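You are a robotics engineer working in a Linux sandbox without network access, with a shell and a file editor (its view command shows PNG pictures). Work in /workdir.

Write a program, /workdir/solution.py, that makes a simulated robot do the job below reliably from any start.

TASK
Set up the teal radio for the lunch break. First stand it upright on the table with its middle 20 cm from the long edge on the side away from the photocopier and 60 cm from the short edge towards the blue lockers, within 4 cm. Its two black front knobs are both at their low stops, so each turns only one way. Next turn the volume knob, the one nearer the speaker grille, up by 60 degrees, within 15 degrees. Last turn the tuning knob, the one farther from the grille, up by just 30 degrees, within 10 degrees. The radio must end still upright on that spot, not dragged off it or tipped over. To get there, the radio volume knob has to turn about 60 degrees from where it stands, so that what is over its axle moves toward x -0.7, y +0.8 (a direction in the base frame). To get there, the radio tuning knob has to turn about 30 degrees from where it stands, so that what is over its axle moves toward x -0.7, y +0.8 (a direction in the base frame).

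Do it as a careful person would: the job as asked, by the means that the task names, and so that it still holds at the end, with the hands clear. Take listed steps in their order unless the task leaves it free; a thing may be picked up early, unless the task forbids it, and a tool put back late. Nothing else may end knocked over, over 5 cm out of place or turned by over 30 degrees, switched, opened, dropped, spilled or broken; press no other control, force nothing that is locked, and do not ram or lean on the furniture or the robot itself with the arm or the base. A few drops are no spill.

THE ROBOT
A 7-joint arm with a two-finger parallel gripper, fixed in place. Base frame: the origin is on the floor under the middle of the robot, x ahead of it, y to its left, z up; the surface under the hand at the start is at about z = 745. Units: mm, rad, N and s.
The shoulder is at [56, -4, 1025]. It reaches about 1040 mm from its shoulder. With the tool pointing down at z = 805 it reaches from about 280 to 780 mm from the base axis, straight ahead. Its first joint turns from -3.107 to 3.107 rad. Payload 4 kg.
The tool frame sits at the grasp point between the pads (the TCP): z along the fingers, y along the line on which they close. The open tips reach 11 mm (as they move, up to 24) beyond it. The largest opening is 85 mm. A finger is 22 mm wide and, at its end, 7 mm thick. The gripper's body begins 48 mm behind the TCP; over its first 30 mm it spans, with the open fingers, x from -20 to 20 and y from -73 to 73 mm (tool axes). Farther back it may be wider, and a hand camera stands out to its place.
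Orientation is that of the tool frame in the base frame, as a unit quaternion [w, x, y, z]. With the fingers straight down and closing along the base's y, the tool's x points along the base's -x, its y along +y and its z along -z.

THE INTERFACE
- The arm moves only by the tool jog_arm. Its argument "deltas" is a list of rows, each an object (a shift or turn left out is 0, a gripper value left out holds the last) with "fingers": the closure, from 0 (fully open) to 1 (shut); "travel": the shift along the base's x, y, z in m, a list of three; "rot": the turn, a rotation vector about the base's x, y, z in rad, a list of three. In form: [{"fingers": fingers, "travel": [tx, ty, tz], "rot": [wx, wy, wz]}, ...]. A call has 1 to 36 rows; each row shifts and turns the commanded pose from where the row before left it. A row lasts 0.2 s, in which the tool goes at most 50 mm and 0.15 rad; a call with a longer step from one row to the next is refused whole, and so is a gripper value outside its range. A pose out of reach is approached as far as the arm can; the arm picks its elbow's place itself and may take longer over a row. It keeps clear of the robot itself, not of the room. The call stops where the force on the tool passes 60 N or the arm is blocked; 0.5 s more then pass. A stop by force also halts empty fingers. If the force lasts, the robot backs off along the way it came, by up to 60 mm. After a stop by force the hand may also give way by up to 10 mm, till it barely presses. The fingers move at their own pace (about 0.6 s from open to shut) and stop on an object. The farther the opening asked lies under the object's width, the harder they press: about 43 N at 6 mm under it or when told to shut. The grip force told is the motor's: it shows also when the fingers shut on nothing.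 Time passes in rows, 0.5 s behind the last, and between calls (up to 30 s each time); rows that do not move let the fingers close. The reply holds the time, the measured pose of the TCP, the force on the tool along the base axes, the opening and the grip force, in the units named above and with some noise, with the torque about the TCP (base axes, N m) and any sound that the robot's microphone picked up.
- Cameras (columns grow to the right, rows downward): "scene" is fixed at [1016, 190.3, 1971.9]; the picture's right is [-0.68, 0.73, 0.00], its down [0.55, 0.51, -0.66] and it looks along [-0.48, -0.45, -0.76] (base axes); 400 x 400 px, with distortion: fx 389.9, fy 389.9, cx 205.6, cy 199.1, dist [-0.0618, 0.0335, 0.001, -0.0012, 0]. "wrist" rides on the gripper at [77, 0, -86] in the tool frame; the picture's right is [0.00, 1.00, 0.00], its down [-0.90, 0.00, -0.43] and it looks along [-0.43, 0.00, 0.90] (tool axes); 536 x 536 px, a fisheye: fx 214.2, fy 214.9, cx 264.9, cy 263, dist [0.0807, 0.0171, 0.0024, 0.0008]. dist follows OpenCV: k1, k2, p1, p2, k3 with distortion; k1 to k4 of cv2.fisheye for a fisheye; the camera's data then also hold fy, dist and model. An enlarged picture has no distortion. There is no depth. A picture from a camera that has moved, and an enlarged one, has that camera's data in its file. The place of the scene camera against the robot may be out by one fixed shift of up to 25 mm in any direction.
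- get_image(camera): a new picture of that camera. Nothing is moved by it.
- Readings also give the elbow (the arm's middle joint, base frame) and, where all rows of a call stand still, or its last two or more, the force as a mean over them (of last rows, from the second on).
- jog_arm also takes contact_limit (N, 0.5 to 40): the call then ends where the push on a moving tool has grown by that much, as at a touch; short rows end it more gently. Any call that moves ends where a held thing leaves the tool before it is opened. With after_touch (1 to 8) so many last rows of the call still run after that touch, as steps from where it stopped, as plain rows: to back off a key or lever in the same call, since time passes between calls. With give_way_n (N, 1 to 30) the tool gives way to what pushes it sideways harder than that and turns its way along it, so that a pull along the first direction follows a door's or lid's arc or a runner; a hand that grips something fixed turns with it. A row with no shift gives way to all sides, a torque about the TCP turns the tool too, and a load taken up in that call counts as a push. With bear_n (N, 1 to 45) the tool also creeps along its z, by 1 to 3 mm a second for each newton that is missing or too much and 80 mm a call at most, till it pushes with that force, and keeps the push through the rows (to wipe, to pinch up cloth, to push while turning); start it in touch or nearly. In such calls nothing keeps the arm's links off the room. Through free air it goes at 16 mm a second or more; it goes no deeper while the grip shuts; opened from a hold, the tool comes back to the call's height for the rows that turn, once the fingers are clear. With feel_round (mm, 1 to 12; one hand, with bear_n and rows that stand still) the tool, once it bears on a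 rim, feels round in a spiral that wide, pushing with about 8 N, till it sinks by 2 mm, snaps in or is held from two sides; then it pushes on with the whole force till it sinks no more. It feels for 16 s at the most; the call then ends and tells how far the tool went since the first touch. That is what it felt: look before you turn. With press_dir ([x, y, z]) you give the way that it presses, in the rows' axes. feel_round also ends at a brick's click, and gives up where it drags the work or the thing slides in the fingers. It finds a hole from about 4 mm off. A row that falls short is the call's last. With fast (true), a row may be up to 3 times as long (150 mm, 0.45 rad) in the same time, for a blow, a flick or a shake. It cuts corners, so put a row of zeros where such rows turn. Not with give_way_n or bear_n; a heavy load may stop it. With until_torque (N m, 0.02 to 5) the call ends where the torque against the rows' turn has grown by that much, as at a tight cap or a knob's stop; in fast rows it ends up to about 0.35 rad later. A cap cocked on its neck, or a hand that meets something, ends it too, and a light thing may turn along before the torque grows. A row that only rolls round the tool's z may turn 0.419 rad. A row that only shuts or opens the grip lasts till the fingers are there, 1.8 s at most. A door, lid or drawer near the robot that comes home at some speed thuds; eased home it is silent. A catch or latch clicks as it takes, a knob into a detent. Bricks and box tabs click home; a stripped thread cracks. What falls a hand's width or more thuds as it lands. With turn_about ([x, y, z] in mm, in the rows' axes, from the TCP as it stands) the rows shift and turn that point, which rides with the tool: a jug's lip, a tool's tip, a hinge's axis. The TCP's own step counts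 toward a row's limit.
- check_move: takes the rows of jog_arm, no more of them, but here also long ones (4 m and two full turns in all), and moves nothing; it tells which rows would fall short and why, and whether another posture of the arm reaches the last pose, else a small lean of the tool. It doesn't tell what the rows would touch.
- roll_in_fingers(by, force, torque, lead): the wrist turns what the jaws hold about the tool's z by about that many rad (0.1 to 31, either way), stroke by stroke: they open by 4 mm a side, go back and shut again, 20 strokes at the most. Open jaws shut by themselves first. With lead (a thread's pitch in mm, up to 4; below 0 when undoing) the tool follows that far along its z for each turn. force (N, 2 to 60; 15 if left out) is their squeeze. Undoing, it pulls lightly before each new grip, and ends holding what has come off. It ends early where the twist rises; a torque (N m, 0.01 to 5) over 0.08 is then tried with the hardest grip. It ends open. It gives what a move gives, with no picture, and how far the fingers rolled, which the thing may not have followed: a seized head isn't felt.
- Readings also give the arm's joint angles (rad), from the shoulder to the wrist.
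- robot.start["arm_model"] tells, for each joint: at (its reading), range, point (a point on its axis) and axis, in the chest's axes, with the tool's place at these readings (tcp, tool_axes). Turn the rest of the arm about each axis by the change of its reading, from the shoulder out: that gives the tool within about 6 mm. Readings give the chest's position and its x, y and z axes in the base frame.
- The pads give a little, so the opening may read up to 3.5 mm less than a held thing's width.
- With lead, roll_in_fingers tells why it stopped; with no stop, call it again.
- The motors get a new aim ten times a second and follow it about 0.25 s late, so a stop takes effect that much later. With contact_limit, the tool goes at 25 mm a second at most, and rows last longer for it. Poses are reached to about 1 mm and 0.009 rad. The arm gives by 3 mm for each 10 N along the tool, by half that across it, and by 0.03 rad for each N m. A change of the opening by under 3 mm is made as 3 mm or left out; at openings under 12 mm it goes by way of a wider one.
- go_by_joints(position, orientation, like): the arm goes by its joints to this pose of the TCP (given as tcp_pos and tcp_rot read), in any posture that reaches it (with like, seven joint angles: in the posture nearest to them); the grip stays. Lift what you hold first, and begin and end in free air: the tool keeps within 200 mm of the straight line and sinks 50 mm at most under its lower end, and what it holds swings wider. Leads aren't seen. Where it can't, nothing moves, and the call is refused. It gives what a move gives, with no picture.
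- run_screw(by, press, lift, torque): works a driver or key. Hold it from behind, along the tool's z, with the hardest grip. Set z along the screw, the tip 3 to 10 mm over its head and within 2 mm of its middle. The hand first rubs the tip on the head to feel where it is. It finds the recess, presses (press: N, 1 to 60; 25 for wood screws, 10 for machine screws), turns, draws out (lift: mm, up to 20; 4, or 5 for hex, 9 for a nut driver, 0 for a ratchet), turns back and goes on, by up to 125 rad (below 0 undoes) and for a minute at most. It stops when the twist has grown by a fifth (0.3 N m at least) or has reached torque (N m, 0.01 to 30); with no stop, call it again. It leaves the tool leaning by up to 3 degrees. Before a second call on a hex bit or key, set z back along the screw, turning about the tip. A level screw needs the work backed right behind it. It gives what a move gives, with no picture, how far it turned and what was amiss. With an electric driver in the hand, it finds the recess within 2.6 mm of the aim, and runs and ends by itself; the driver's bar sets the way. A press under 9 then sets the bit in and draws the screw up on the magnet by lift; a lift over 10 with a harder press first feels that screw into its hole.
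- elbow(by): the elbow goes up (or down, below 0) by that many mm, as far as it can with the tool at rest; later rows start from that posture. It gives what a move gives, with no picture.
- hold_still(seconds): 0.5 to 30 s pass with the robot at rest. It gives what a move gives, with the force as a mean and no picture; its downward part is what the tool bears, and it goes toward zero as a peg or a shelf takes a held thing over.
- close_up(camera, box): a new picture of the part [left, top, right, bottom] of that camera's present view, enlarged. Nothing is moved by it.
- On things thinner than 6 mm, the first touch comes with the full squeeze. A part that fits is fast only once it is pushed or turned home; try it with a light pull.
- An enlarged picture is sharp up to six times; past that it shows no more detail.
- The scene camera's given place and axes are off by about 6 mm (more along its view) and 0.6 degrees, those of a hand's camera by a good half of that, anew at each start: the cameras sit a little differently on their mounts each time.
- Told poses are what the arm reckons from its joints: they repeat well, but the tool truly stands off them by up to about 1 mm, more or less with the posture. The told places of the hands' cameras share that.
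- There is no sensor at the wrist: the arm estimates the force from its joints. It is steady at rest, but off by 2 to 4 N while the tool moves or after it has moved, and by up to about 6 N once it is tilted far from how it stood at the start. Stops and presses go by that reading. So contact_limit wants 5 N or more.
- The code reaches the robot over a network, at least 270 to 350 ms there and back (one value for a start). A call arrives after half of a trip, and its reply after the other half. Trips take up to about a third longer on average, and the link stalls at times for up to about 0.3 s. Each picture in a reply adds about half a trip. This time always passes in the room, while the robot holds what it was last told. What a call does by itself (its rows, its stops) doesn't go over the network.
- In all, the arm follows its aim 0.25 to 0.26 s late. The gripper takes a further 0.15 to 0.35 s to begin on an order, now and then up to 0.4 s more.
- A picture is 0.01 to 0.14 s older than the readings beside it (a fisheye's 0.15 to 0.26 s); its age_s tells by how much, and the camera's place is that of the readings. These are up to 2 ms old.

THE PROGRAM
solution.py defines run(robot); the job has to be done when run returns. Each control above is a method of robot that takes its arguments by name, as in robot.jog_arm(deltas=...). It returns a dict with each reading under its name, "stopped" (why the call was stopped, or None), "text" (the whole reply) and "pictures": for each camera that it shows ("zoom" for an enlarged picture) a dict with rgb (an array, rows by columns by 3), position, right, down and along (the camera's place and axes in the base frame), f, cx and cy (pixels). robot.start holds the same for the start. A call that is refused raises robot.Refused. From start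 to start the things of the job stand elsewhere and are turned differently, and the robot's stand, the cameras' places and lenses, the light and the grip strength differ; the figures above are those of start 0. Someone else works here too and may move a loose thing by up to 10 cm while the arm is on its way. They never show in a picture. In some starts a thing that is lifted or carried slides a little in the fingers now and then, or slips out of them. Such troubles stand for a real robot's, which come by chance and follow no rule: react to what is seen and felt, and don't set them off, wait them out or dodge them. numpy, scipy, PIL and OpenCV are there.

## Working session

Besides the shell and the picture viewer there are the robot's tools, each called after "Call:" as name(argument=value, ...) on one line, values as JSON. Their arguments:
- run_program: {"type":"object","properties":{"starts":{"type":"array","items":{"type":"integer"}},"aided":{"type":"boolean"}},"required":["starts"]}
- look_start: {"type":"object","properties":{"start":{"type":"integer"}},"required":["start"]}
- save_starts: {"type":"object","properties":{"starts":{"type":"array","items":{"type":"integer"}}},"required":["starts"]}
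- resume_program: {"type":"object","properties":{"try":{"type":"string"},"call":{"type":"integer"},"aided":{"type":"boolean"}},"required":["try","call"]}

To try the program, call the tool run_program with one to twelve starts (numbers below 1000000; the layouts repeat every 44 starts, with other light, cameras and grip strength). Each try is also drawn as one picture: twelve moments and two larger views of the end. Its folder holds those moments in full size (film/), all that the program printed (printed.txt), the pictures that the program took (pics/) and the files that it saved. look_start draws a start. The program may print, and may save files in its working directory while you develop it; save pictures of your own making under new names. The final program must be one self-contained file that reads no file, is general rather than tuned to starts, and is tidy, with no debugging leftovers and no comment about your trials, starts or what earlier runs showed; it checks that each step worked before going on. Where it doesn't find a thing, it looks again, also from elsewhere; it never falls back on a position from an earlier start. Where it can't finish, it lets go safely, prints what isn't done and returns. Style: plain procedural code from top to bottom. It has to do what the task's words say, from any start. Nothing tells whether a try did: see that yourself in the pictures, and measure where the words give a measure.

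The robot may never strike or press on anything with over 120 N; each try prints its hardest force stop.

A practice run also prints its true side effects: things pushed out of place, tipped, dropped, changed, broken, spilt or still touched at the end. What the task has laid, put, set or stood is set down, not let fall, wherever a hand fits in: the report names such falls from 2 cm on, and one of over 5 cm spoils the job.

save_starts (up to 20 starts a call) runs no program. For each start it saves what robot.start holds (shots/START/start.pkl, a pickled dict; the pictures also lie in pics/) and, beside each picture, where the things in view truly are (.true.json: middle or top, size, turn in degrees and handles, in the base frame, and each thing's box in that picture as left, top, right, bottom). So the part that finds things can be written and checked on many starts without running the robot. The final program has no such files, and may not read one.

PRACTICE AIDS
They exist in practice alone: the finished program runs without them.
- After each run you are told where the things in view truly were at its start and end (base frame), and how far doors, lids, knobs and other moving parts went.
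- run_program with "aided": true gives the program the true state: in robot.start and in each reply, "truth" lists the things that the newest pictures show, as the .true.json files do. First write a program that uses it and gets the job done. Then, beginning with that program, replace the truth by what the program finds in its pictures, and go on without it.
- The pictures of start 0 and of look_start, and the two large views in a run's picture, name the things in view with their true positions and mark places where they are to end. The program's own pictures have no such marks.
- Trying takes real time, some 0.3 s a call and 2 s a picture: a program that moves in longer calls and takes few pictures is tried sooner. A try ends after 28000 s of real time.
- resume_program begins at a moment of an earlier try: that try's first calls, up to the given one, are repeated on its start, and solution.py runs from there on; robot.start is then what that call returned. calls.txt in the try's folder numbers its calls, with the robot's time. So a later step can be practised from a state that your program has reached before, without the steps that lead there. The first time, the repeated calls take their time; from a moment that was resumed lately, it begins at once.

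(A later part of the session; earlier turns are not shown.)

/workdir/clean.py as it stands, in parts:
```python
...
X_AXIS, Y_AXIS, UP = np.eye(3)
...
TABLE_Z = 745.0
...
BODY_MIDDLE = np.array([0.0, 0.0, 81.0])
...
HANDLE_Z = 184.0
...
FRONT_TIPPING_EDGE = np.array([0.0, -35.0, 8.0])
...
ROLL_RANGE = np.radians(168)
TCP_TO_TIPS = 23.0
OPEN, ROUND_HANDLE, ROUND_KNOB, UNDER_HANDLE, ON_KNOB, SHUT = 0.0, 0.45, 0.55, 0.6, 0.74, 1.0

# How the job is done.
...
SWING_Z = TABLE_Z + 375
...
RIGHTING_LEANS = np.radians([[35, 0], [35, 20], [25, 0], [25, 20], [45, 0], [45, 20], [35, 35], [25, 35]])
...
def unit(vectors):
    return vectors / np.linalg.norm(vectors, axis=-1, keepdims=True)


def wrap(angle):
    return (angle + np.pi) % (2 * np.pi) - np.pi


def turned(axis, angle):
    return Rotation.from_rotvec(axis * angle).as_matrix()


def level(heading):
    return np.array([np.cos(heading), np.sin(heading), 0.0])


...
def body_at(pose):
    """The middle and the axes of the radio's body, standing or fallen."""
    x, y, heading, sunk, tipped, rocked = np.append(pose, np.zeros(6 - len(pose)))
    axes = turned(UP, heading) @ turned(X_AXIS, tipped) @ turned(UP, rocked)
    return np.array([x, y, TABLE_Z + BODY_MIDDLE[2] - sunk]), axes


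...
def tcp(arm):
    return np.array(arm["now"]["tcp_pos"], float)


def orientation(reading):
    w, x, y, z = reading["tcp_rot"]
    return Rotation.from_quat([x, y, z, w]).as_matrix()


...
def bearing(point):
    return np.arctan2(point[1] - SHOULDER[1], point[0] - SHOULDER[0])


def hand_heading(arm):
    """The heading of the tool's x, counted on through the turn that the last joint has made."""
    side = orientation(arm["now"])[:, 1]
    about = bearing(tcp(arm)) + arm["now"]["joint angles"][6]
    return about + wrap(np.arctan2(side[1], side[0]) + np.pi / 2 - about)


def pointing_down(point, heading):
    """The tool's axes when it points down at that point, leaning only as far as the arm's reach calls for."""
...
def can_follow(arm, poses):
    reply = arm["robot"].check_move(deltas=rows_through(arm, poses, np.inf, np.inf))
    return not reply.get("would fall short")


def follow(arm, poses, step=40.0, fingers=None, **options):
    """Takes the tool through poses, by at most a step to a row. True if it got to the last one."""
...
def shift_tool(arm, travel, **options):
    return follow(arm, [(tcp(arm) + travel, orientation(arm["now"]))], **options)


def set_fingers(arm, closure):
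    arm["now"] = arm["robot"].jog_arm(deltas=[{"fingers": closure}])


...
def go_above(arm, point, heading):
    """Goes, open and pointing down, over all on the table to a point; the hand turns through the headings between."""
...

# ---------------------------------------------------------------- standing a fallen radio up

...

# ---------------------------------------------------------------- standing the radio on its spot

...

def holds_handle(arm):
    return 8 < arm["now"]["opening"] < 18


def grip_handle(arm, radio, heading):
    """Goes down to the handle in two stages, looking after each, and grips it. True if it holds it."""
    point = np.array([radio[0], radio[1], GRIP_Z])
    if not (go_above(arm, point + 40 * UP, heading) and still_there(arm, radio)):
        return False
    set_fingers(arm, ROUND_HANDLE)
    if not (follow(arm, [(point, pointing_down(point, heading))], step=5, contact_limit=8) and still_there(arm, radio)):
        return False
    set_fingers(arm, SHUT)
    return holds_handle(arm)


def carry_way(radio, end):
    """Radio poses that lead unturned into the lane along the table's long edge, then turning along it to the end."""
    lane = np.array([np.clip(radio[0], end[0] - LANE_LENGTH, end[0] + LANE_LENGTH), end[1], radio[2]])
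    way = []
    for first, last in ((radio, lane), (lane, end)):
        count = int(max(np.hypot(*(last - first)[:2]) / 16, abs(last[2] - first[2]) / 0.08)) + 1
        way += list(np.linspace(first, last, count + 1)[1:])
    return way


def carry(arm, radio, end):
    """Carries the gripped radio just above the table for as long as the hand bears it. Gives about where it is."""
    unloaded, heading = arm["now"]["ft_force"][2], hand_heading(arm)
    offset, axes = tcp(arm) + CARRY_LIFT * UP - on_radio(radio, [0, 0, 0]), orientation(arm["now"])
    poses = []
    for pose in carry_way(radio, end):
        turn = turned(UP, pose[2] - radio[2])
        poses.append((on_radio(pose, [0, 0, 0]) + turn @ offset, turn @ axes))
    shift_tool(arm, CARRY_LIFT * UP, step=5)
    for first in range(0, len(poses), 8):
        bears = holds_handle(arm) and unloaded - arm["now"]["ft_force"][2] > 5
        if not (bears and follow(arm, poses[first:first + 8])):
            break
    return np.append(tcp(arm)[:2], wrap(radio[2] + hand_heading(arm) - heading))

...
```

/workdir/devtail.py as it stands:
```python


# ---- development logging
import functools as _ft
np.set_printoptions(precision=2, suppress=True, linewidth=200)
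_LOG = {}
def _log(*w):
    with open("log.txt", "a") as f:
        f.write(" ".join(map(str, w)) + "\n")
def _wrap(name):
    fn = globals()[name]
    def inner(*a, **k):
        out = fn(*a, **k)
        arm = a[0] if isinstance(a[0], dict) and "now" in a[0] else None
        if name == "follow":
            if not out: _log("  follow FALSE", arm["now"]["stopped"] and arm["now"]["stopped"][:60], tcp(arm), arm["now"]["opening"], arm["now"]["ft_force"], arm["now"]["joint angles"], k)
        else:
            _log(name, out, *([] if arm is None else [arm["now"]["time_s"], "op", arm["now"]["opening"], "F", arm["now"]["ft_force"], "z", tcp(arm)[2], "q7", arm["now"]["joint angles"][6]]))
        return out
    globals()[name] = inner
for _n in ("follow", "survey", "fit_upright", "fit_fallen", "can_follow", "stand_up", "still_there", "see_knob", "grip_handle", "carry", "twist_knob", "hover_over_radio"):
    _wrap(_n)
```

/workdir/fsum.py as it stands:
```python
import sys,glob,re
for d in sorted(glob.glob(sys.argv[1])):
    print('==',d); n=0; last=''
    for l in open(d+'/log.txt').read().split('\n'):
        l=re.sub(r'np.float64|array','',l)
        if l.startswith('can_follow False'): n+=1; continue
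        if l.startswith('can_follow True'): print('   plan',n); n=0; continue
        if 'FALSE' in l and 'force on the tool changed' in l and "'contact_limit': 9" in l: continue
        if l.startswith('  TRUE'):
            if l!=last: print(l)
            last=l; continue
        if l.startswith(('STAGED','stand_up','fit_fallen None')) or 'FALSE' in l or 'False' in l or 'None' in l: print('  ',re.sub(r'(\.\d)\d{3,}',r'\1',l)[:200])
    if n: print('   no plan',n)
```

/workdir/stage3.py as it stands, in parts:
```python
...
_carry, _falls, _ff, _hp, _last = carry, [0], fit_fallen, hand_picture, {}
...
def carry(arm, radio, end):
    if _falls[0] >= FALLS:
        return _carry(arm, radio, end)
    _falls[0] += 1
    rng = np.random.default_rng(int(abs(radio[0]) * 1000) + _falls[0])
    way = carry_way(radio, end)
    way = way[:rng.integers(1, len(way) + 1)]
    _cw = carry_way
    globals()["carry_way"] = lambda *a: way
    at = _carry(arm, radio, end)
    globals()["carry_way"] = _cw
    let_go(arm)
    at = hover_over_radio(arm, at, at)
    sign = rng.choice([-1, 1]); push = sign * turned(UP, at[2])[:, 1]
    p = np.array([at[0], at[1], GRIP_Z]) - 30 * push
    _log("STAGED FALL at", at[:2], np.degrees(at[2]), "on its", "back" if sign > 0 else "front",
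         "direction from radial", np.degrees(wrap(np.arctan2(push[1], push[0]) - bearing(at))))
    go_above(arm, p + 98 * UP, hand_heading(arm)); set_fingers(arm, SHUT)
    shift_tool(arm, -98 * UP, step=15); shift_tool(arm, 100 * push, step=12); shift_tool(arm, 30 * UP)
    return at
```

Call:
run_program(starts=[218,205,208,216], aided=true)

```text
start 218: the program ran to its end; ended at 72 s after 53 calls; force stops 0; side effects: radio tipped; picture: runs/024_start218/film.png
truly, at the start (base frame, mm): radio middle [396.0, -456.0, 841.0], turned 6.0 degrees; radio volume knob middle [453.0, -501.0, 801.0], turned to 0.0 degrees (shut 0.0, open 270.0); radio tuning knob middle [500.0, -496.0, 801.0], turned to 0.0 degrees (shut 0.0, open 270.0); empty lime can middle [600.0, -370.0, 806.0], turned -90.0 degrees
truly, at the end (base frame, mm): radio middle [399.0, -620.0, 802.0], turned -4.0 degrees; lunch table top [200.0, -650.0, 745.0], turned -90.0 degrees; pepper mill middle [277.0, -700.0, 835.0], turned -86.0 degrees; orange mug middle [400.0, -839.0, 793.0], turned -90.0 degrees; empty ginger can middle [300.0, -900.0, 806.0], turned 10.0 degrees; salt shaker middle [200.0, -670.0, 789.0], turned -90.0 degrees; bread roll middle [570.0, -727.0, 772.0]; sugar pourer middle [100.0, -690.0, 812.0], turned -90.0 degrees; bread tray middle [623.0, -718.0, 757.0], turned -86.0 degrees; banana middle [562.0, -905.0, 767.0]; muffin middle [676.0, -716.0, 786.0], turned -86.0 degrees
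truly, parts that move: radio volume knob turns from 0 (shut) to 270 (open) degrees: 0 at the start, 0 to 0 on the way, 0 at the end; radio tuning knob turns from 0 (shut) to 270 (open) degrees: 0 at the start, 0 to 0 on the way, 0 at the end
Stopped: the radio has fallen with its handle out of reach
Not done: standing the radio on its spot, turning up the volume knob, turning up the tuning knob

start 205: the program ran to its end; ended at 77 s after 52 calls; force stops 0; side effects: radio tipped; picture: runs/024_start205/film.png
truly, at the start (base frame, mm): radio middle [279.0, -339.0, 841.0], turned -146.0 degrees; lunch table top [150.0, -650.0, 745.0], turned -90.0 degrees; radio volume knob middle [207.0, -325.0, 801.0], turned to 0.0 degrees (shut 0.0, open 270.0); radio tuning knob middle [168.0, -351.0, 801.0], turned to 0.0 degrees (shut 0.0, open 270.0); empty cherry can middle [-270.0, -350.0, 806.0], turned -40.0 degrees; label maker q key middle [-298.0, -425.0, 774.0], slid to -0.0 (shut 0.0, open 2.0); label maker w key middle [-298.0, -445.0, 774.0], slid to -0.0 (shut 0.0, open 2.0); label maker e key middle [-298.0, -465.0, 774.0], slid to -0.0 (shut 0.0, open 2.0); label maker a key middle [-318.0, -435.0, 774.0], slid to -0.0 (shut 0.0, open 2.0); label maker r key middle [-298.0, -485.0, 774.0], slid to -0.0 (shut 0.0, open 2.0); label maker s key middle [-318.0, -455.0, 774.0], slid to -0.0 (shut 0.0, open 2.0); label maker t key middle [-298.0, -505.0, 774.0], slid to -0.0 (shut 0.0, open 2.0); label maker d key middle [-318.0, -475.0, 774.0], slid to -0.0 (shut 0.0, open 2.0); label maker f key middle [-318.0, -495.0, 774.0], slid to -0.0 (shut 0.0, open 2.0); label maker y key middle [-298.0, -525.0, 774.0], slid to -0.0 (shut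 0.0, open 2.0); label maker z key middle [-338.0, -455.0, 774.0], slid to -0.0 (shut 0.0, open 2.0)
truly, at the end (base frame, mm): radio middle [356.0, -518.0, 788.0], turned -148.0 degrees; lunch table top [150.0, -650.0, 745.0], turned -90.0 degrees; radio volume knob middle [291.0, -512.0, 839.0], turned to 0.0 degrees (shut 0.0, open 270.0); radio tuning knob middle [251.0, -536.0, 839.0], turned to 0.0 degrees (shut 0.0, open 270.0); pepper mill middle [230.0, -680.0, 835.0], turned -90.0 degrees; bread roll middle [505.0, -700.0, 772.0]; paper cup middle [620.0, -550.0, 790.0], turned -90.0 degrees; muffin middle [615.0, -705.0, 786.0], turned -90.0 degrees; empty lime can middle [550.0, -370.0, 806.0], turned -90.0 degrees; orange mug middle [350.0, -839.0, 793.0], turned -90.0 degrees; bread tray middle [560.0, -700.0, 757.0], turned -90.0 degrees; salt shaker middle [150.0, -670.0, 789.0], turned -90.0 degrees
truly, parts that move: radio volume knob turns from 0 (shut) to 270 (open) degrees: 0 at the start, 0 to 0 on the way, 0 at the end; radio tuning knob turns from 0 (shut) to 270 (open) degrees: 0 at the start, 0 to 0 on the way, 0 at the end; label maker q key slides from 0 (shut) to 2 (open) mm: -0 at the start, -0 to -0 on the way, -0 at the end; label maker w key slides from 0 (shut) to 2 (open) mm: -0 at the start, -0 to -0 on the way, -0 at the end; label maker e key slides from 0 (shut) to 2 (open) mm: -0 at the start, -0 to -0 on the way, -0 at the end; label maker a key slides from 0 (shut) to 2 (open) mm: -0 at the start, -0 to -0 on the way, -0 at the end; label maker r key slides from 0 (shut) to 2 (open) mm: -0 at the start, -0 to -0 on the way, -0 at the end; label maker s key slides from 0 (shut) to 2 (open) mm: -0 at the start, -0 to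 -0 on the way, -0 at the end
Stopped: the radio has fallen with its handle out of reach
Not done: standing the radio on its spot, turning up the volume knob, turning up the tuning knob

start 208: the program ran to its end; ended at 292 s after 144 calls; force stops 0; side effects: radio tipped; picture: runs/024_start208/film.png
truly, at the start (base frame, mm): radio middle [184.0, -407.0, 841.0], turned 52.0 degrees; lunch table top [100.0, -700.0, 745.0], turned -90.0 degrees; radio volume knob middle [256.0, -397.0, 801.0], turned to 0.0 degrees (shut 0.0, open 270.0); pepper mill middle [180.0, -730.0, 835.0], turned -90.0 degrees; salt shaker middle [100.0, -720.0, 789.0], turned -90.0 degrees; sugar pourer middle [0.0, -740.0, 812.0], turned -90.0 degrees; empty lime can middle [500.0, -420.0, 806.0], turned -90.0 degrees
truly, at the end (base frame, mm): radio middle [281.0, -525.0, 799.0], turned 41.0 degrees; lunch table top [100.0, -700.0, 745.0], turned -90.0 degrees; pepper mill middle [180.0, -730.0, 835.0], turned -90.0 degrees; bread roll middle [455.0, -750.0, 772.0]; empty lime can middle [500.0, -420.0, 806.0], turned -90.0 degrees; paper cup middle [570.0, -600.0, 790.0], turned -90.0 degrees; salt shaker middle [100.0, -720.0, 789.0], turned -90.0 degrees; muffin middle [565.0, -755.0, 786.0], turned -90.0 degrees; orange mug middle [300.0, -889.0, 793.0], turned -90.0 degrees; bread tray middle [510.0, -750.0, 757.0], turned -90.0 degrees
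truly, parts that move: radio volume knob turns from 0 (shut) to 270 (open) degrees: 0 at the start, 0 to 0.1 on the way, 0.1 at the end; radio tuning knob turns from 0 (shut) to 270 (open) degrees: 0 at the start, 0 to 0 on the way, 0 at the end
Stopped: the radio has fallen with its handle out of reach
Not done: standing the radio on its spot, turning up the volume knob, turning up the tuning knob

start 216: the program ran to its end; ended at 364 s after 187 calls; force stops 0; side effects: none; picture: runs/024_start216/film.png
truly, at the start (base frame, mm): radio middle [290.0, -282.0, 841.0], turned -29.0 degrees; lunch table top [100.0, -600.0, 745.0], turned -90.0 degrees; radio volume knob middle [310.0, -352.0, 801.0], turned to 0.0 degrees (shut 0.0, open 270.0); radio tuning knob middle [351.0, -375.0, 801.0], turned to 0.0 degrees (shut 0.0, open 270.0); pepper mill middle [180.0, -630.0, 835.0], turned -90.0 degrees; salt shaker middle [100.0, -620.0, 789.0], turned -90.0 degrees; sugar pourer middle [0.0, -640.0, 812.0], turned -90.0 degrees; empty lime can middle [500.0, -320.0, 806.0], turned -90.0 degrees
truly, at the end (base frame, mm): radio middle [93.0, -399.0, 841.0], turned -92.0 degrees; lunch table top [100.0, -600.0, 745.0], turned -90.0 degrees; radio volume knob middle [40.0, -450.0, 801.0], turned to 60.1 degrees (shut 0.0, open 270.0); radio tuning knob middle [39.0, -497.0, 801.0], turned to 31.5 degrees (shut 0.0, open 270.0); pepper mill middle [180.0, -630.0, 835.0], turned -90.0 degrees; salt shaker middle [100.0, -620.0, 789.0], turned -90.0 degrees; sugar pourer middle [0.0, -640.0, 812.0], turned -90.0 degrees
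truly, parts that move: radio volume knob turns from 0 (shut) to 270 (open) degrees: 0 at the start, 0 to 60.1 on the way, 60.1 at the end; radio tuning knob turns from 0 (shut) to 270 (open) degrees: 0 at the start, 0 to 31.5 on the way, 31.5 at the end; label maker t key slides from 0 (shut) to 2 (open) mm: -0 at the start, -0 to -0 on the way, -0 at the end; label maker y key slides from 0 (shut) to 2 (open) mm: -0 at the start, -0 to -0 on the way, -0 at the end; label maker r key slides from 0 (shut) to 2 (open) mm: -0 at the start, -0 to -0 on the way, -0 at the end; label maker u key slides from 0 (shut) to 2 (open) mm: -0 at the start, -0 to -0 on the way, -0 at the end; label maker e key slides from 0 (shut) to 2 (open) mm: -0 at the start, -0 to -0 on the way, -0 at the end; label maker i key slides from 0 (shut) to 2 (open) mm: -0 at the start, -0 to -0 on the way, -0 at the end
The radio stands on its spot, with both knobs turned up.
```

```bash
cd /workdir && python fsum.py 'runs/024_*'
```

```text
== runs/024_start205
   STAGED FALL at [ 278.05 -399.56] -146.4 on its back direction from radial 4.9
  TRUE [356.0, -518.0, 788.0] -148.0 90 [[403.0, -593.0, 788.0]]
   no plan 16
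== runs/024_start208
   STAGED FALL at [ 182.53 -419.63] 51.9 on its back direction from radial -144.2
  TRUE [81.0, -339.0, 788.0] 52.0 90 [[12.0, -285.0, 788.0]]
   fit_upright (None, 0.0)
   plan 0
     follow FALSE None [ 184.2 -419.1  946.3] 33.4 [-1.0, -0.6, -1.3] [-0.819, 1.107, 0.679, 0.892, 0.007, 2.049, -0.813] {'step': 10}
     follow FALSE None [ 183.9 -418.6  949.4] 33.4 [-0.9, -1.0, -1.7] [-0.827, 1.096, 0.653, 0.894, 0.024, 2.053, -0.826] {'step': 25}
   stand_up [ 181.5  -416.3     4.06] 96.4 op 33.4 F [-0.9, -1.4, -0.1] z 1119.1 q7 -0.471
     follow FALSE stopped in row 4: the held thing left the tool; the commande [ 173.7 -411.7  959.8] 0.0 [-0.2, -1.0, 1.3] [-1.915, 0.529, -0.922, 1.677, 0.45, 1.162, 1.775] {'step': 5}
     follow FALSE stopped in row 1: the held thing left the tool; the commande [ 173.6 -411.9  981.7] 0.0 [0.0, -1.1, -0.4] [-1.925, 0.501, -0.935, 1.635, 0.424, 1.218, 1.801] {'step': 30}
   STAGED FALL at [ 170.45 -406.18] 51.5 on its back direction from radial -143.6
  TRUE [61.0, -320.0, 788.0] 53.0 90 [[-9.0, -267.0, 788.0]]
   fit_upright (None, 0.0)
   plan 0
     follow FALSE stopped in row 6: the held thing left the tool; the commande [   8.7 -280.1  872.8] 0.0 [0.0, -1.1, 1.0] [-1.361, 0.234, 0.674, 2.344, -0.52, 0.649, 0.22] {}
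   stand_up [  70.55 -326.24    4.07] 179.6 op 33.8 F [0.4, -1.7, 0.5] z 1120.6 q7 -0.377
  TRUE [78.0, -332.0, 788.0] 52.0 90 [[8.0, -278.0, 788.0]]
   fit_upright (None, 0.0)
   fit_upright (None, 0.0)
   plan 0
     follow FALSE None [ 184.4 -414.   949.4] 33.4 [-1.6, -1.9, 0.3] [-0.815, 1.098, 0.689, 0.908, -0.003, 2.053, -0.813] {'step': 10}
     follow FALSE None [ 183.9 -414.1  952.8] 33.4 [-1.4, -2.3, -0.5] [-0.799, 1.098, 0.728, 0.913, -0.021, 2.051, -0.798] {'step': 25}
   stand_up [ 175.9  -410.2     4.06] 211.4 op 33.4 F [-1.8, -1.9, 0.7] z 1120.1 q7 -0.461
   STAGED FALL at [ 142.47 -411.54] 52.4 on its front direction from radial 41.1
  TRUE [281.0, -525.0, 799.0] 41.0 93 [[339.0, -591.0, 796.0]]
   no plan 16
== runs/024_start216
   STAGED FALL at [ 125.32 -397.21] -81.1 on its back direction from radial 89.4
  TRUE [266.0, -379.0, 788.0] -83.0 90 [[353.0, -368.0, 788.0]]
   plan 0
   stand_up [ 135.9 -393.9    1.7] 97.7 op 34.5 F [0.5, 0.9, -1.3] z 1120.0 q7 -0.628
   STAGED FALL at [ 150.9  -399.48] -82.7 on its back direction from radial 84.4
  TRUE [288.0, -385.0, 788.0] -83.0 90 [[375.0, -374.0, 788.0]]
   plan 0
   stand_up [ 158.3  -399.1     1.69] 177.9 op 34.5 F [0.4, -0.3, 1.3] z 1121.5 q7 -0.618
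     follow FALSE stopped in row 4: the held thing left the tool; the commande [ 189.7 -393.9  960.5] 0.0 [-0.6, 0.8, -1.6] [-1.23, 0.333, 0.031, 1.744, -0.01, 1.058, -0.169] {'step': 5}
   STAGED FALL at [ 188.54 -392.24] -82.2 on its back direction from radial 79.6
  TRUE [317.0, -379.0, 788.0] -84.0 90 [[404.0, -369.0, 788.0]]
   plan 0
     follow FALSE stopped in row 23: the force on the tool changed by as much  [ 416.9 -367.   804.8] 34.5 [0.7, -0.2, 1.0] [-0.503, 1.073, 0.187, 1.061, 0.227, 1.482, -0.908] {'step': 5, 'contact_limit'
     follow FALSE None [ 446.  -363.5 1025.9] 34.5 [-0.8, -0.3, 0.5] [-0.435, 0.972, 0.452, 0.574, 0.105, 2.051, -0.656] {'step': 25}
   stand_up [ 300.39 -379.1     1.68] 242.3 op 34.5 F [2.0, -0.8, -0.6] z 1122.0 q7 -0.627
   plan 0
   stand_up [ 187.4  -389.8     1.68] 283.2 op 33.9 F [-1.1, -0.7, 0.5] z 1121.1 q7 -0.639
== runs/024_start218
   STAGED FALL at [ 397.21 -454.88] 7.2 on its front direction from radial -29.3
  TRUE [399.0, -620.0, 802.0] -4.0 90 [[393.0, -708.0, 802.0]]
   no plan 16
```

```bash
cd /workdir && python - <<'E'
s=open('clean.py').read()
def rep(a,b,n=1):
    global s
    assert s.count(a)==n,(a,s.count(a)); s=s.replace(a,b)
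a=s.index('# ---------------------------------------------------------------- standing a fallen radio up'); b=s.index('# ---------------------------------------------------------------- standing the radio on its spot')
s=s[:a]+'''def holds_handle(arm):
    return 8 < arm["now"]["opening"] < 18


# ---------------------------------------------------------------- standing a fallen radio up

def righting_way(fallen, lean, skew, side):
    """The tool's poses: one clear of the fallen radio's handle, one on it, and the rest swinging the radio upright.

    The tool leans away from the body and, by the skew, along the handle; its camera is to the given side.
    """
    middle, axes = body_at(fallen)
    tool = axes @ turned(X_AXIS, lean) @ np.column_stack([side * X_AXIS, side * UP, -Y_AXIS]) @ turned(Y_AXIS, skew)
    grip = middle + (HANDLE_Z + 3 - BODY_MIDDLE[2]) * axes[:, 2] - TCP_TO_HANDLE * tool[:, 2]
    edge = middle + axes @ (FRONT_TIPPING_EDGE - BODY_MIDDLE)
    lowering = (TABLE_Z + FRONT_TIPPING_EDGE[2] + 6 - edge[2]) * UP
    way = [(grip - 110 * tool[:, 2], tool)]
    for part in np.linspace(0, 1, 21):
        swing = turned(unit(np.cross(axes[:, 2], UP)), part * np.arccos(axes[2, 2]))
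        way.append((edge + part * lowering + swing @ (grip - edge), swing @ tool))
    return way


def reachable_righting(arm, fallen):
    """Brings the hand above the fallen radio's handle, and gives a righting way that it can follow from there."""
    middle, axes = body_at(fallen)
    handle = middle + (HANDLE_Z - BODY_MIDDLE[2]) * axes[:, 2]
    headings = fallen[2] + np.pi * np.arange(-3, 4)
    for heading in sorted(headings, key=lambda heading: abs(heading - bearing(handle)))[:2]:
        go_above(arm, [handle[0], handle[1], SWING_Z], heading)
        for lean, skew in RIGHTING_LEANS:
            way = righting_way(fallen, lean, skew, np.sign(level(heading) @ axes[:, 0]))
            if can_follow(arm, way):
                return way
    raise RuntimeError("the radio has fallen with its handle out of reach")


def stand_up(arm, fallen):
    """Takes the fallen radio by its handle, swings it up about its lower edge and lets go. Gives about where it is."""
    clear, grip, *swing = reachable_righting(arm, fallen)
    before = arm["now"]
    if follow(arm, [clear], step=25, fingers=UNDER_HANDLE) and follow(arm, [grip], step=5, contact_limit=25):
        set_fingers(arm, SHUT)
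    if holds_handle(arm) and follow(arm, swing):
        shift_tool(arm, -14 * UP, step=4, contact_limit=9)
        handle = tcp(arm) + TCP_TO_HANDLE * orientation(arm["now"])[:, 2]
        radio = np.append(handle[:2], fallen[2])
        way_out = handle + TCP_TO_TIPS * UP, pointing_down(handle, hand_heading(arm))
    else:
        radio = fallen[:3]
        way_out = tcp(arm) - 50 * orientation(arm["now"])[:, 2], orientation(arm["now"])
    set_fingers(arm, UNDER_HANDLE)
    follow(arm, [way_out, (np.append(way_out[0][:2], SWING_Z), way_out[1])], step=15)
    arm["now"] = arm["robot"].go_by_joints(position=before["tcp_pos"], orientation=before["tcp_rot"],
                                           like=before["joint angles"])
    return radio


'''+s[b:]
rep('''

def holds_handle(arm):
    return 8 < arm["now"]["opening"] < 18


def grip_handle''','''

def grip_handle''')
rep("TCP_TO_TIPS = 23.0\n","TCP_TO_TIPS = 23.0\nTCP_TO_HANDLE = 9.0\n")
open('clean.py','w').write(s)
t=open('stage3.py').read()
t=t.replace("    p = np.array([at[0]","    if abs(wrap(np.arctan2(push[1], push[0]) - bearing(at))) < np.radians(50) or (push[0] > 0 and at[0] > goal_x[0] + 150): sign, push = -sign, -push\n    p = np.array([at[0]")
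t=t.replace("    _falls[0] += 1\n","    _falls[0] += 1; goal_x = [end[0]]\n")
open('stage3.py','w').write(t)
E
cat clean.py devtail.py stage3.py > solution.py && python -c "import solution"; awk 'length>120' clean.py
```

```text
(no output)
```

Call:
run_program(starts=[218,205,208,201,214], aided=true)

```text
start 218: the program ran to its end; ended at 330 s after 197 calls; force stops 0; side effects: pepper mill tipped; pepper mill was pushed out of place; empty can was pushed out of place; picture: runs/025_start218/film.png
truly, at the start (base frame, mm): radio middle [396.0, -456.0, 841.0], turned 6.0 degrees; radio volume knob middle [453.0, -501.0, 801.0], turned to 0.0 degrees (shut 0.0, open 270.0); radio tuning knob middle [500.0, -496.0, 801.0], turned to 0.0 degrees (shut 0.0, open 270.0); empty lime can middle [600.0, -370.0, 806.0], turned -90.0 degrees
truly, at the end (base frame, mm): radio middle [202.0, -451.0, 841.0], turned -90.0 degrees; lunch table top [200.0, -650.0, 745.0], turned -90.0 degrees; radio volume knob middle [150.0, -503.0, 801.0], turned to 60.6 degrees (shut 0.0, open 270.0); radio tuning knob middle [150.0, -550.0, 801.0], turned to 30.0 degrees (shut 0.0, open 270.0); salt shaker middle [197.0, -672.0, 789.0], turned -90.0 degrees; sugar pourer middle [100.0, -690.0, 812.0], turned -90.0 degrees; pepper mill middle [238.0, -821.0, 770.0], turned -8.0 degrees
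truly, parts that move: radio volume knob turns from 0 (shut) to 270 (open) degrees: 0 at the start, 0 to 60.6 on the way, 60.6 at the end; radio tuning knob turns from 0 (shut) to 270 (open) degrees: 0 at the start, 0 to 30 on the way, 30 at the end; label maker h key slides from 0 (shut) to 2 (open) mm: -0 at the start, -0 to -0 on the way, -0 at the end; label maker j key slides from 0 (shut) to 2 (open) mm: -0 at the start, -0 to -0 on the way, -0 at the end; label maker k key slides from 0 (shut) to 2 (open) mm: -0 at the start, -0 to -0 on the way, -0 at the end; label maker l key slides from 0 (shut) to 2 (open) mm: -0 at the start, -0 to -0 on the way, -0 at the end; label maker v key slides from 0 (shut) to 2 (open) mm: -0 at the start, -0 to -0 on the way, -0 at the end; label maker b key slides from 0 (shut) to 2 (open) mm: -0 at the start, -0 to -0 on the way, -0 at the end
The radio stands on its spot, with both knobs turned up.

start 205: the program ran to its end; ended at 81 s after 46 calls; force stops 0; side effects: radio tipped; radio on the floor; picture: runs/025_start205/film.png
truly, at the start (base frame, mm): radio middle [279.0, -339.0, 841.0], turned -146.0 degrees; lunch table top [150.0, -650.0, 745.0], turned -90.0 degrees; radio volume knob middle [207.0, -325.0, 801.0], turned to 0.0 degrees (shut 0.0, open 270.0); radio tuning knob middle [168.0, -351.0, 801.0], turned to 0.0 degrees (shut 0.0, open 270.0); empty cherry can middle [-270.0, -350.0, 806.0], turned -40.0 degrees; label maker q key middle [-298.0, -425.0, 774.0], slid to -0.0 (shut 0.0, open 2.0); label maker w key middle [-298.0, -445.0, 774.0], slid to -0.0 (shut 0.0, open 2.0); label maker e key middle [-298.0, -465.0, 774.0], slid to -0.0 (shut 0.0, open 2.0);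 label maker a key middle [-318.0, -435.0, 774.0], slid to -0.0 (shut 0.0, open 2.0); label maker r key middle [-298.0, -485.0, 774.0], slid to -0.0 (shut 0.0, open 2.0); label maker s key middle [-318.0, -455.0, 774.0], slid to -0.0 (shut 0.0, open 2.0); label maker t key middle [-298.0, -505.0, 774.0], slid to -0.0 (shut 0.0, open 2.0); label maker d key middle [-318.0, -475.0, 774.0], slid to -0.0 (shut 0.0, open 2.0); label maker f key middle [-318.0, -495.0, 774.0], slid to -0.0 (shut 0.0, open 2.0); label maker y key middle [-298.0, -525.0, 774.0], slid to -0.0 (shut 0.0, open 2.0); label maker z key middle [-338.0, -455.0, 774.0], slid to -0.0 (shut 0.0, open 2.0)
truly, at the end (base frame, mm): radio middle [489.0, -56.0, 43.0], turned 30.0 degrees; lunch table top [150.0, -650.0, 745.0], turned -90.0 degrees; radio volume knob middle [554.0, -65.0, 94.0], turned to 0.4 degrees (shut 0.0, open 270.0); radio tuning knob middle [595.0, -42.0, 94.0], turned to 0.0 degrees (shut 0.0, open 270.0); pepper mill middle [230.0, -680.0, 835.0], turned -90.0 degrees; empty lime can middle [550.0, -370.0, 806.0], turned -90.0 degrees; salt shaker middle [150.0, -670.0, 789.0], turned -90.0 degrees; bread roll middle [505.0, -700.0, 772.0]; paper cup middle [620.0, -550.0, 790.0], turned -90.0 degrees
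truly, parts that move: radio volume knob turns from 0 (shut) to 270 (open) degrees: 0 at the start, 0 to 0.4 on the way, 0.4 at the end; radio tuning knob turns from 0 (shut) to 270 (open) degrees: 0 at the start, 0 to 0 on the way, 0 at the end; label maker q key slides from 0 (shut) to 2 (open) mm: -0 at the start, -0 to -0 on the way, -0 at the end; label maker w key slides from 0 (shut) to 2 (open) mm: -0 at the start, -0 to -0 on the way, -0 at the end; label maker e key slides from 0 (shut) to 2 (open) mm: -0 at the start, -0 to -0 on the way, -0 at the end; label maker a key slides from 0 (shut) to 2 (open) mm: -0 at the start, -0 to -0 on the way, -0 at the end; label maker r key slides from 0 (shut) to 2 (open) mm: -0 at the start, -0 to -0 on the way, -0 at the end; label maker s key slides from 0 (shut) to 2 (open) mm: -0 at the start, -0 to -0 on the way, -0 at the end
Stopped: the radio or the table's edges could not be found
Not done: standing the radio on its spot, turning up the volume knob, turning up the tuning knob

start 208: the program ran to its end; ended at 81 s after 50 calls; force stops 0; side effects: radio tipped; picture: runs/025_start208/film.png
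truly, at the start (base frame, mm): radio middle [184.0, -407.0, 841.0], turned 52.0 degrees; lunch table top [100.0, -700.0, 745.0], turned -90.0 degrees; radio volume knob middle [256.0, -397.0, 801.0], turned to 0.0 degrees (shut 0.0, open 270.0); pepper mill middle [180.0, -730.0, 835.0], turned -90.0 degrees; salt shaker middle [100.0, -720.0, 789.0], turned -90.0 degrees; sugar pourer middle [0.0, -740.0, 812.0], turned -90.0 degrees; empty lime can middle [500.0, -420.0, 806.0], turned -90.0 degrees
truly, at the end (base frame, mm): radio middle [82.0, -405.0, 788.0], turned 50.0 degrees; lunch table top [100.0, -700.0, 745.0], turned -90.0 degrees; radio volume knob middle [146.0, -392.0, 839.0], turned to 0.0 degrees (shut 0.0, open 270.0); radio tuning knob middle [176.0, -356.0, 839.0], turned to 0.0 degrees (shut 0.0, open 270.0)
truly, parts that move: radio volume knob turns from 0 (shut) to 270 (open) degrees: 0 at the start, 0 to 0 on the way, 0 at the end; radio tuning knob turns from 0 (shut) to 270 (open) degrees: 0 at the start, 0 to 0 on the way, 0 at the end
Stopped: the radio has fallen with its handle out of reach
Not done: standing the radio on its spot, turning up the volume knob, turning up the tuning knob

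start 201: the program ran to its end; ended at 364 s after 199 calls; force stops 0; side effects: none; picture: runs/025_start201/film.png
truly, at the start (base frame, mm): radio middle [259.0, -435.0, 841.0], turned 89.0 degrees; lunch table top [150.0, -650.0, 745.0], turned -90.0 degrees; radio volume knob middle [311.0, -383.0, 801.0], turned to 0.0 degrees (shut 0.0, open 270.0); radio tuning knob middle [311.0, -337.0, 801.0], turned to 0.0 degrees (shut 0.0, open 270.0); sugar pourer middle [50.0, -690.0, 812.0], turned -90.0 degrees; salt shaker middle [150.0, -670.0, 789.0], turned -90.0 degrees; pepper mill middle [230.0, -680.0, 835.0], turned -90.0 degrees; empty cherry can middle [-270.0, -350.0, 806.0], turned -40.0 degrees; label maker middle [-313.0, -515.0, 776.0], turned -90.0 degrees
truly, at the end (base frame, mm): radio middle [152.0, -444.0, 841.0], turned -90.0 degrees; lunch table top [150.0, -650.0, 745.0], turned -90.0 degrees; radio volume knob middle [100.0, -496.0, 801.0], turned to 61.1 degrees (shut 0.0, open 270.0); radio tuning knob middle [100.0, -543.0, 801.0], turned to 30.1 degrees (shut 0.0, open 270.0); pepper mill middle [230.0, -680.0, 835.0], turned -90.0 degrees; salt shaker middle [150.0, -670.0, 789.0], turned -90.0 degrees; sugar pourer middle [50.0, -690.0, 812.0], turned -90.0 degrees
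truly, parts that move: radio volume knob turns from 0 (shut) to 270 (open) degrees: 0 at the start, 0 to 61.3 on the way, 61.1 at the end; radio tuning knob turns from 0 (shut) to 270 (open) degrees: 0 at the start, 0 to 30.1 on the way, 30.1 at the end; label maker c key slides from 0 (shut) to 2 (open) mm: -0 at the start, -0 to -0 on the way, -0 at the end; label maker v key slides from 0 (shut) to 2 (open) mm: -0 at the start, -0 to -0 on the way, -0 at the end; label maker x key slides from 0 (shut) to 2 (open) mm: -0 at the start, -0 to -0 on the way, -0 at the end; label maker b key slides from 0 (shut) to 2 (open) mm: -0 at the start, -0 to -0 on the way, -0 at the end; label maker z key slides from 0 (shut) to 2 (open) mm: -0 at the start, -0 to -0 on the way, -0 at the end; label maker n key slides from 0 (shut) to 2 (open) mm: -0 at the start, -0 to -0 on the way, -0 at the end
The radio stands on its spot, with both knobs turned up.

start 214: the program ran to its end; ended at 69 s after 52 calls; force stops 0; side effects: radio tipped; pepper mill was pushed out of place; picture: runs/025_start214/film.png
truly, at the start (base frame, mm): radio middle [383.0, -512.0, 841.0], turned 162.0 degrees; lunch table top [200.0, -650.0, 745.0], turned -90.0 degrees; radio volume knob middle [350.0, -447.0, 801.0], turned to 0.0 degrees (shut 0.0, open 270.0); radio tuning knob middle [305.0, -433.0, 801.0], turned to 0.0 degrees (shut 0.0, open 270.0); empty lime can middle [600.0, -370.0, 806.0], turned -90.0 degrees; pepper mill middle [280.0, -680.0, 835.0], turned -90.0 degrees
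truly, at the end (base frame, mm): radio middle [347.0, -580.0, 788.0], turned 169.0 degrees; lunch table top [200.0, -650.0, 745.0], turned -90.0 degrees; radio volume knob middle [304.0, -530.0, 839.0], turned to 0.0 degrees (shut 0.0, open 270.0); radio tuning knob middle [258.0, -521.0, 839.0], turned to 0.0 degrees (shut 0.0, open 270.0); pepper mill middle [268.0, -759.0, 835.0], turned -106.0 degrees; salt shaker middle [200.0, -670.0, 789.0], turned -90.0 degrees; orange mug middle [400.0, -839.0, 793.0], turned -90.0 degrees; sugar pourer middle [100.0, -690.0, 812.0], turned -90.0 degrees; empty ginger can middle [300.0, -900.0, 806.0], turned 10.0 degrees; bread roll middle [555.0, -700.0, 772.0]
truly, parts that move: radio volume knob turns from 0 (shut) to 270 (open) degrees: 0 at the start, 0 to 0 on the way, 0 at the end; radio tuning knob turns from 0 (shut) to 270 (open) degrees: 0 at the start, 0 to 0 on the way, 0 at the end
Stopped: the radio has fallen with its handle out of reach
Not done: standing the radio on its spot, turning up the volume knob, turning up the tuning knob
```

```bash
cd /workdir; ls; cp clean.py solution.py; wc -l clean.py; python fsum.py 'runs/025_*' | head -150
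```

```text
aided1.py
cal.py
cal2.py
cal3.py
camerr.pkl
clean.py
clean_v1.py
col.py
common.py
dbge.py
dbge2.py
dbgk.py
dbgk2.py
devtail.py
draft1.py
ev.py
fall1.py
fall2.py
fall3.py
fall4.py
fall5.py
fall6.py
fall7.py
filmdiff.py
fsum.py
geo.py
kin.py
logsum.py
lp.py
m1.png
m2.png
m3.png
m4.png
mont.py
pics
probe.py
runs
shifts.pkl
shots
show.py
show2.py
sim_path.py
solution.py
stage.py
stage2.py
stage3.py
start0
tab.py
test1.py
test2.py
test3.py
test4.py
tmp_218.png
tmp_a.png
vis.py
712 clean.py
== runs/025_start201
   STAGED FALL at [ 191.07 -445.14] -22.5 on its back direction from radial 140.9
  TRUE [246.0, -321.0, 788.0] -21.0 90 [[278.0, -239.0, 788.0]]
   plan 4
   stand_up [ 202.99 -435.28    2.78] 105.1 op 34.4 F [-1.5, -2.5, -1.8] z 1118.7 q7 0.454
   STAGED FALL at [ 177.41 -446.7 ] -63.1 on its back direction from radial 102.0
  TRUE [292.0, -393.0, 788.0] -65.0 90 [[372.0, -355.0, 788.0]]
   plan 0
   stand_up [ 186.41 -441.27    2.02] 187.6 op 34.4 F [-0.6, -2.4, -1.5] z 1120.6 q7 -0.393
   STAGED FALL at [ 191.62 -448.71] -71.1 on its front direction from radial -87.5
  TRUE [-8.0, -505.0, 800.0] -84.0 91 [[-95.0, -514.0, 798.0]]
   plan 0
   stand_up [ 116.96 -487.59    4.83] 258.8 op 34.4 F [0.0, -0.8, -0.8] z 1118.7 q7 0.389
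     follow FALSE stopped in row 8: the force on the tool changed by as much a [  74.5 -540.   809.9] 38.4 [-2.2, -2.0, 0.5] [-2.456, 1.346, -0.792, 1.356, -0.353, 1.049, 2.55] {'step': 5, 'contact_limit
   twist_knob False 320.6 op 38.0 F [0.8, 1.0, -0.7] z 809.5 q7 2.545
== runs/025_start205
     follow FALSE stopped in row 7: the held thing left the tool; the commande [ 276.6 -433.6  960.6] 0.0 [0.6, -0.1, -1.2] [-1.281, 0.504, -0.267, 1.492, 0.141, 1.162, -1.571] {}
   STAGED FALL at [ 279.45 -403.37] -147.0 on its front direction from radial -175.6
  TRUE [489.0, -56.0, 43.0] 30.0 90 [[445.0, 20.0, 43.0]]
   fit_upright (None, 0.0)
   fit_fallen None
== runs/025_start208
     follow FALSE stopped in row 8: the held thing left the tool; the commande [ 177.3 -499.4  961.9] 0.0 [0.4, 0.0, 0.4] [-1.791, 0.684, -0.815, 1.372, 0.497, 1.292, 1.707] {}
   STAGED FALL at [ 181.94 -487.82] 50.8 on its back direction from radial -143.1
  TRUE [82.0, -405.0, 788.0] 50.0 90 [[15.0, -348.0, 788.0]]
   no plan 16
== runs/025_start214
   STAGED FALL at [ 371.75 -456.75] 170.9 on its back direction from radial -43.3
  TRUE [347.0, -580.0, 788.0] 169.0 90 [[330.0, -666.0, 788.0]]
   no plan 16
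== runs/025_start218
   STAGED FALL at [ 359.16 -454.38] -10.1 on its front direction from radial -43.5
  TRUE [324.0, -612.0, 799.0] -24.0 93 [[288.0, -693.0, 795.0]]
   plan 7
   stand_up [ 373.91 -499.29    5.87] 93.5 op 34.3 F [1.4, 0.8, -1.6] z 1118.9 q7 0.873
   STAGED FALL at [ 213.12 -451.61] -84.6 on its back direction from radial 76.6
  TRUE [343.0, -442.0, 788.0] -87.0 90 [[431.0, -438.0, 788.0]]
   plan 1
   stand_up [ 224.88 -448.69    1.62] 169.0 op 33.9 F [1.4, -1.4, -0.9] z 1120.4 q7 -0.552
     follow FALSE stopped in row 4: the held thing left the tool; the commande [ 216.1 -453.4  961.2] 0.0 [2.0, -0.3, -1.1] [-0.974, 0.485, 0.407, 1.532, -0.199, 1.161, -0.133] {}
   STAGED FALL at [ 242.16 -453.75] -87.5 on its back direction from radial 70.5
  TRUE [379.0, -450.0, 788.0] -88.0 90 [[467.0, -446.0, 788.0]]
   plan 1
     follow FALSE stopped in row 10: the force on the tool changed by as much  [ 516.7 -423.5  870.6] 33.6 [-0.3, -3.6, 0.8] [-0.314, 1.162, 0.559, 0.723, 0.099, 1.55, -0.826] {'step': 5, 'contact_limit'
     follow FALSE None [ 540.  -405.7 1009.4] 33.6 [1.1, -1.3, 0.0] [-0.401, 1.187, 0.571, 0.148, 0.112, 2.049, -0.7] {'step': 15}
   stand_up [ 366.81 -451.01    1.61] 223.7 op 33.6 F [1.2, 0.3, -0.4] z 1120.5 q7 -0.618
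   plan 1
   stand_up [ 260.92 -454.37    1.61] 253.2 op 34.3 F [1.0, 0.9, -1.1] z 1118.3 q7 -0.613
   see_knob (([ 139.75, -548.52,  801.  ]), None) 307.8 op 38.5 F [1.8, 3.9, -2.8] z 810.4 q7 2.745
```

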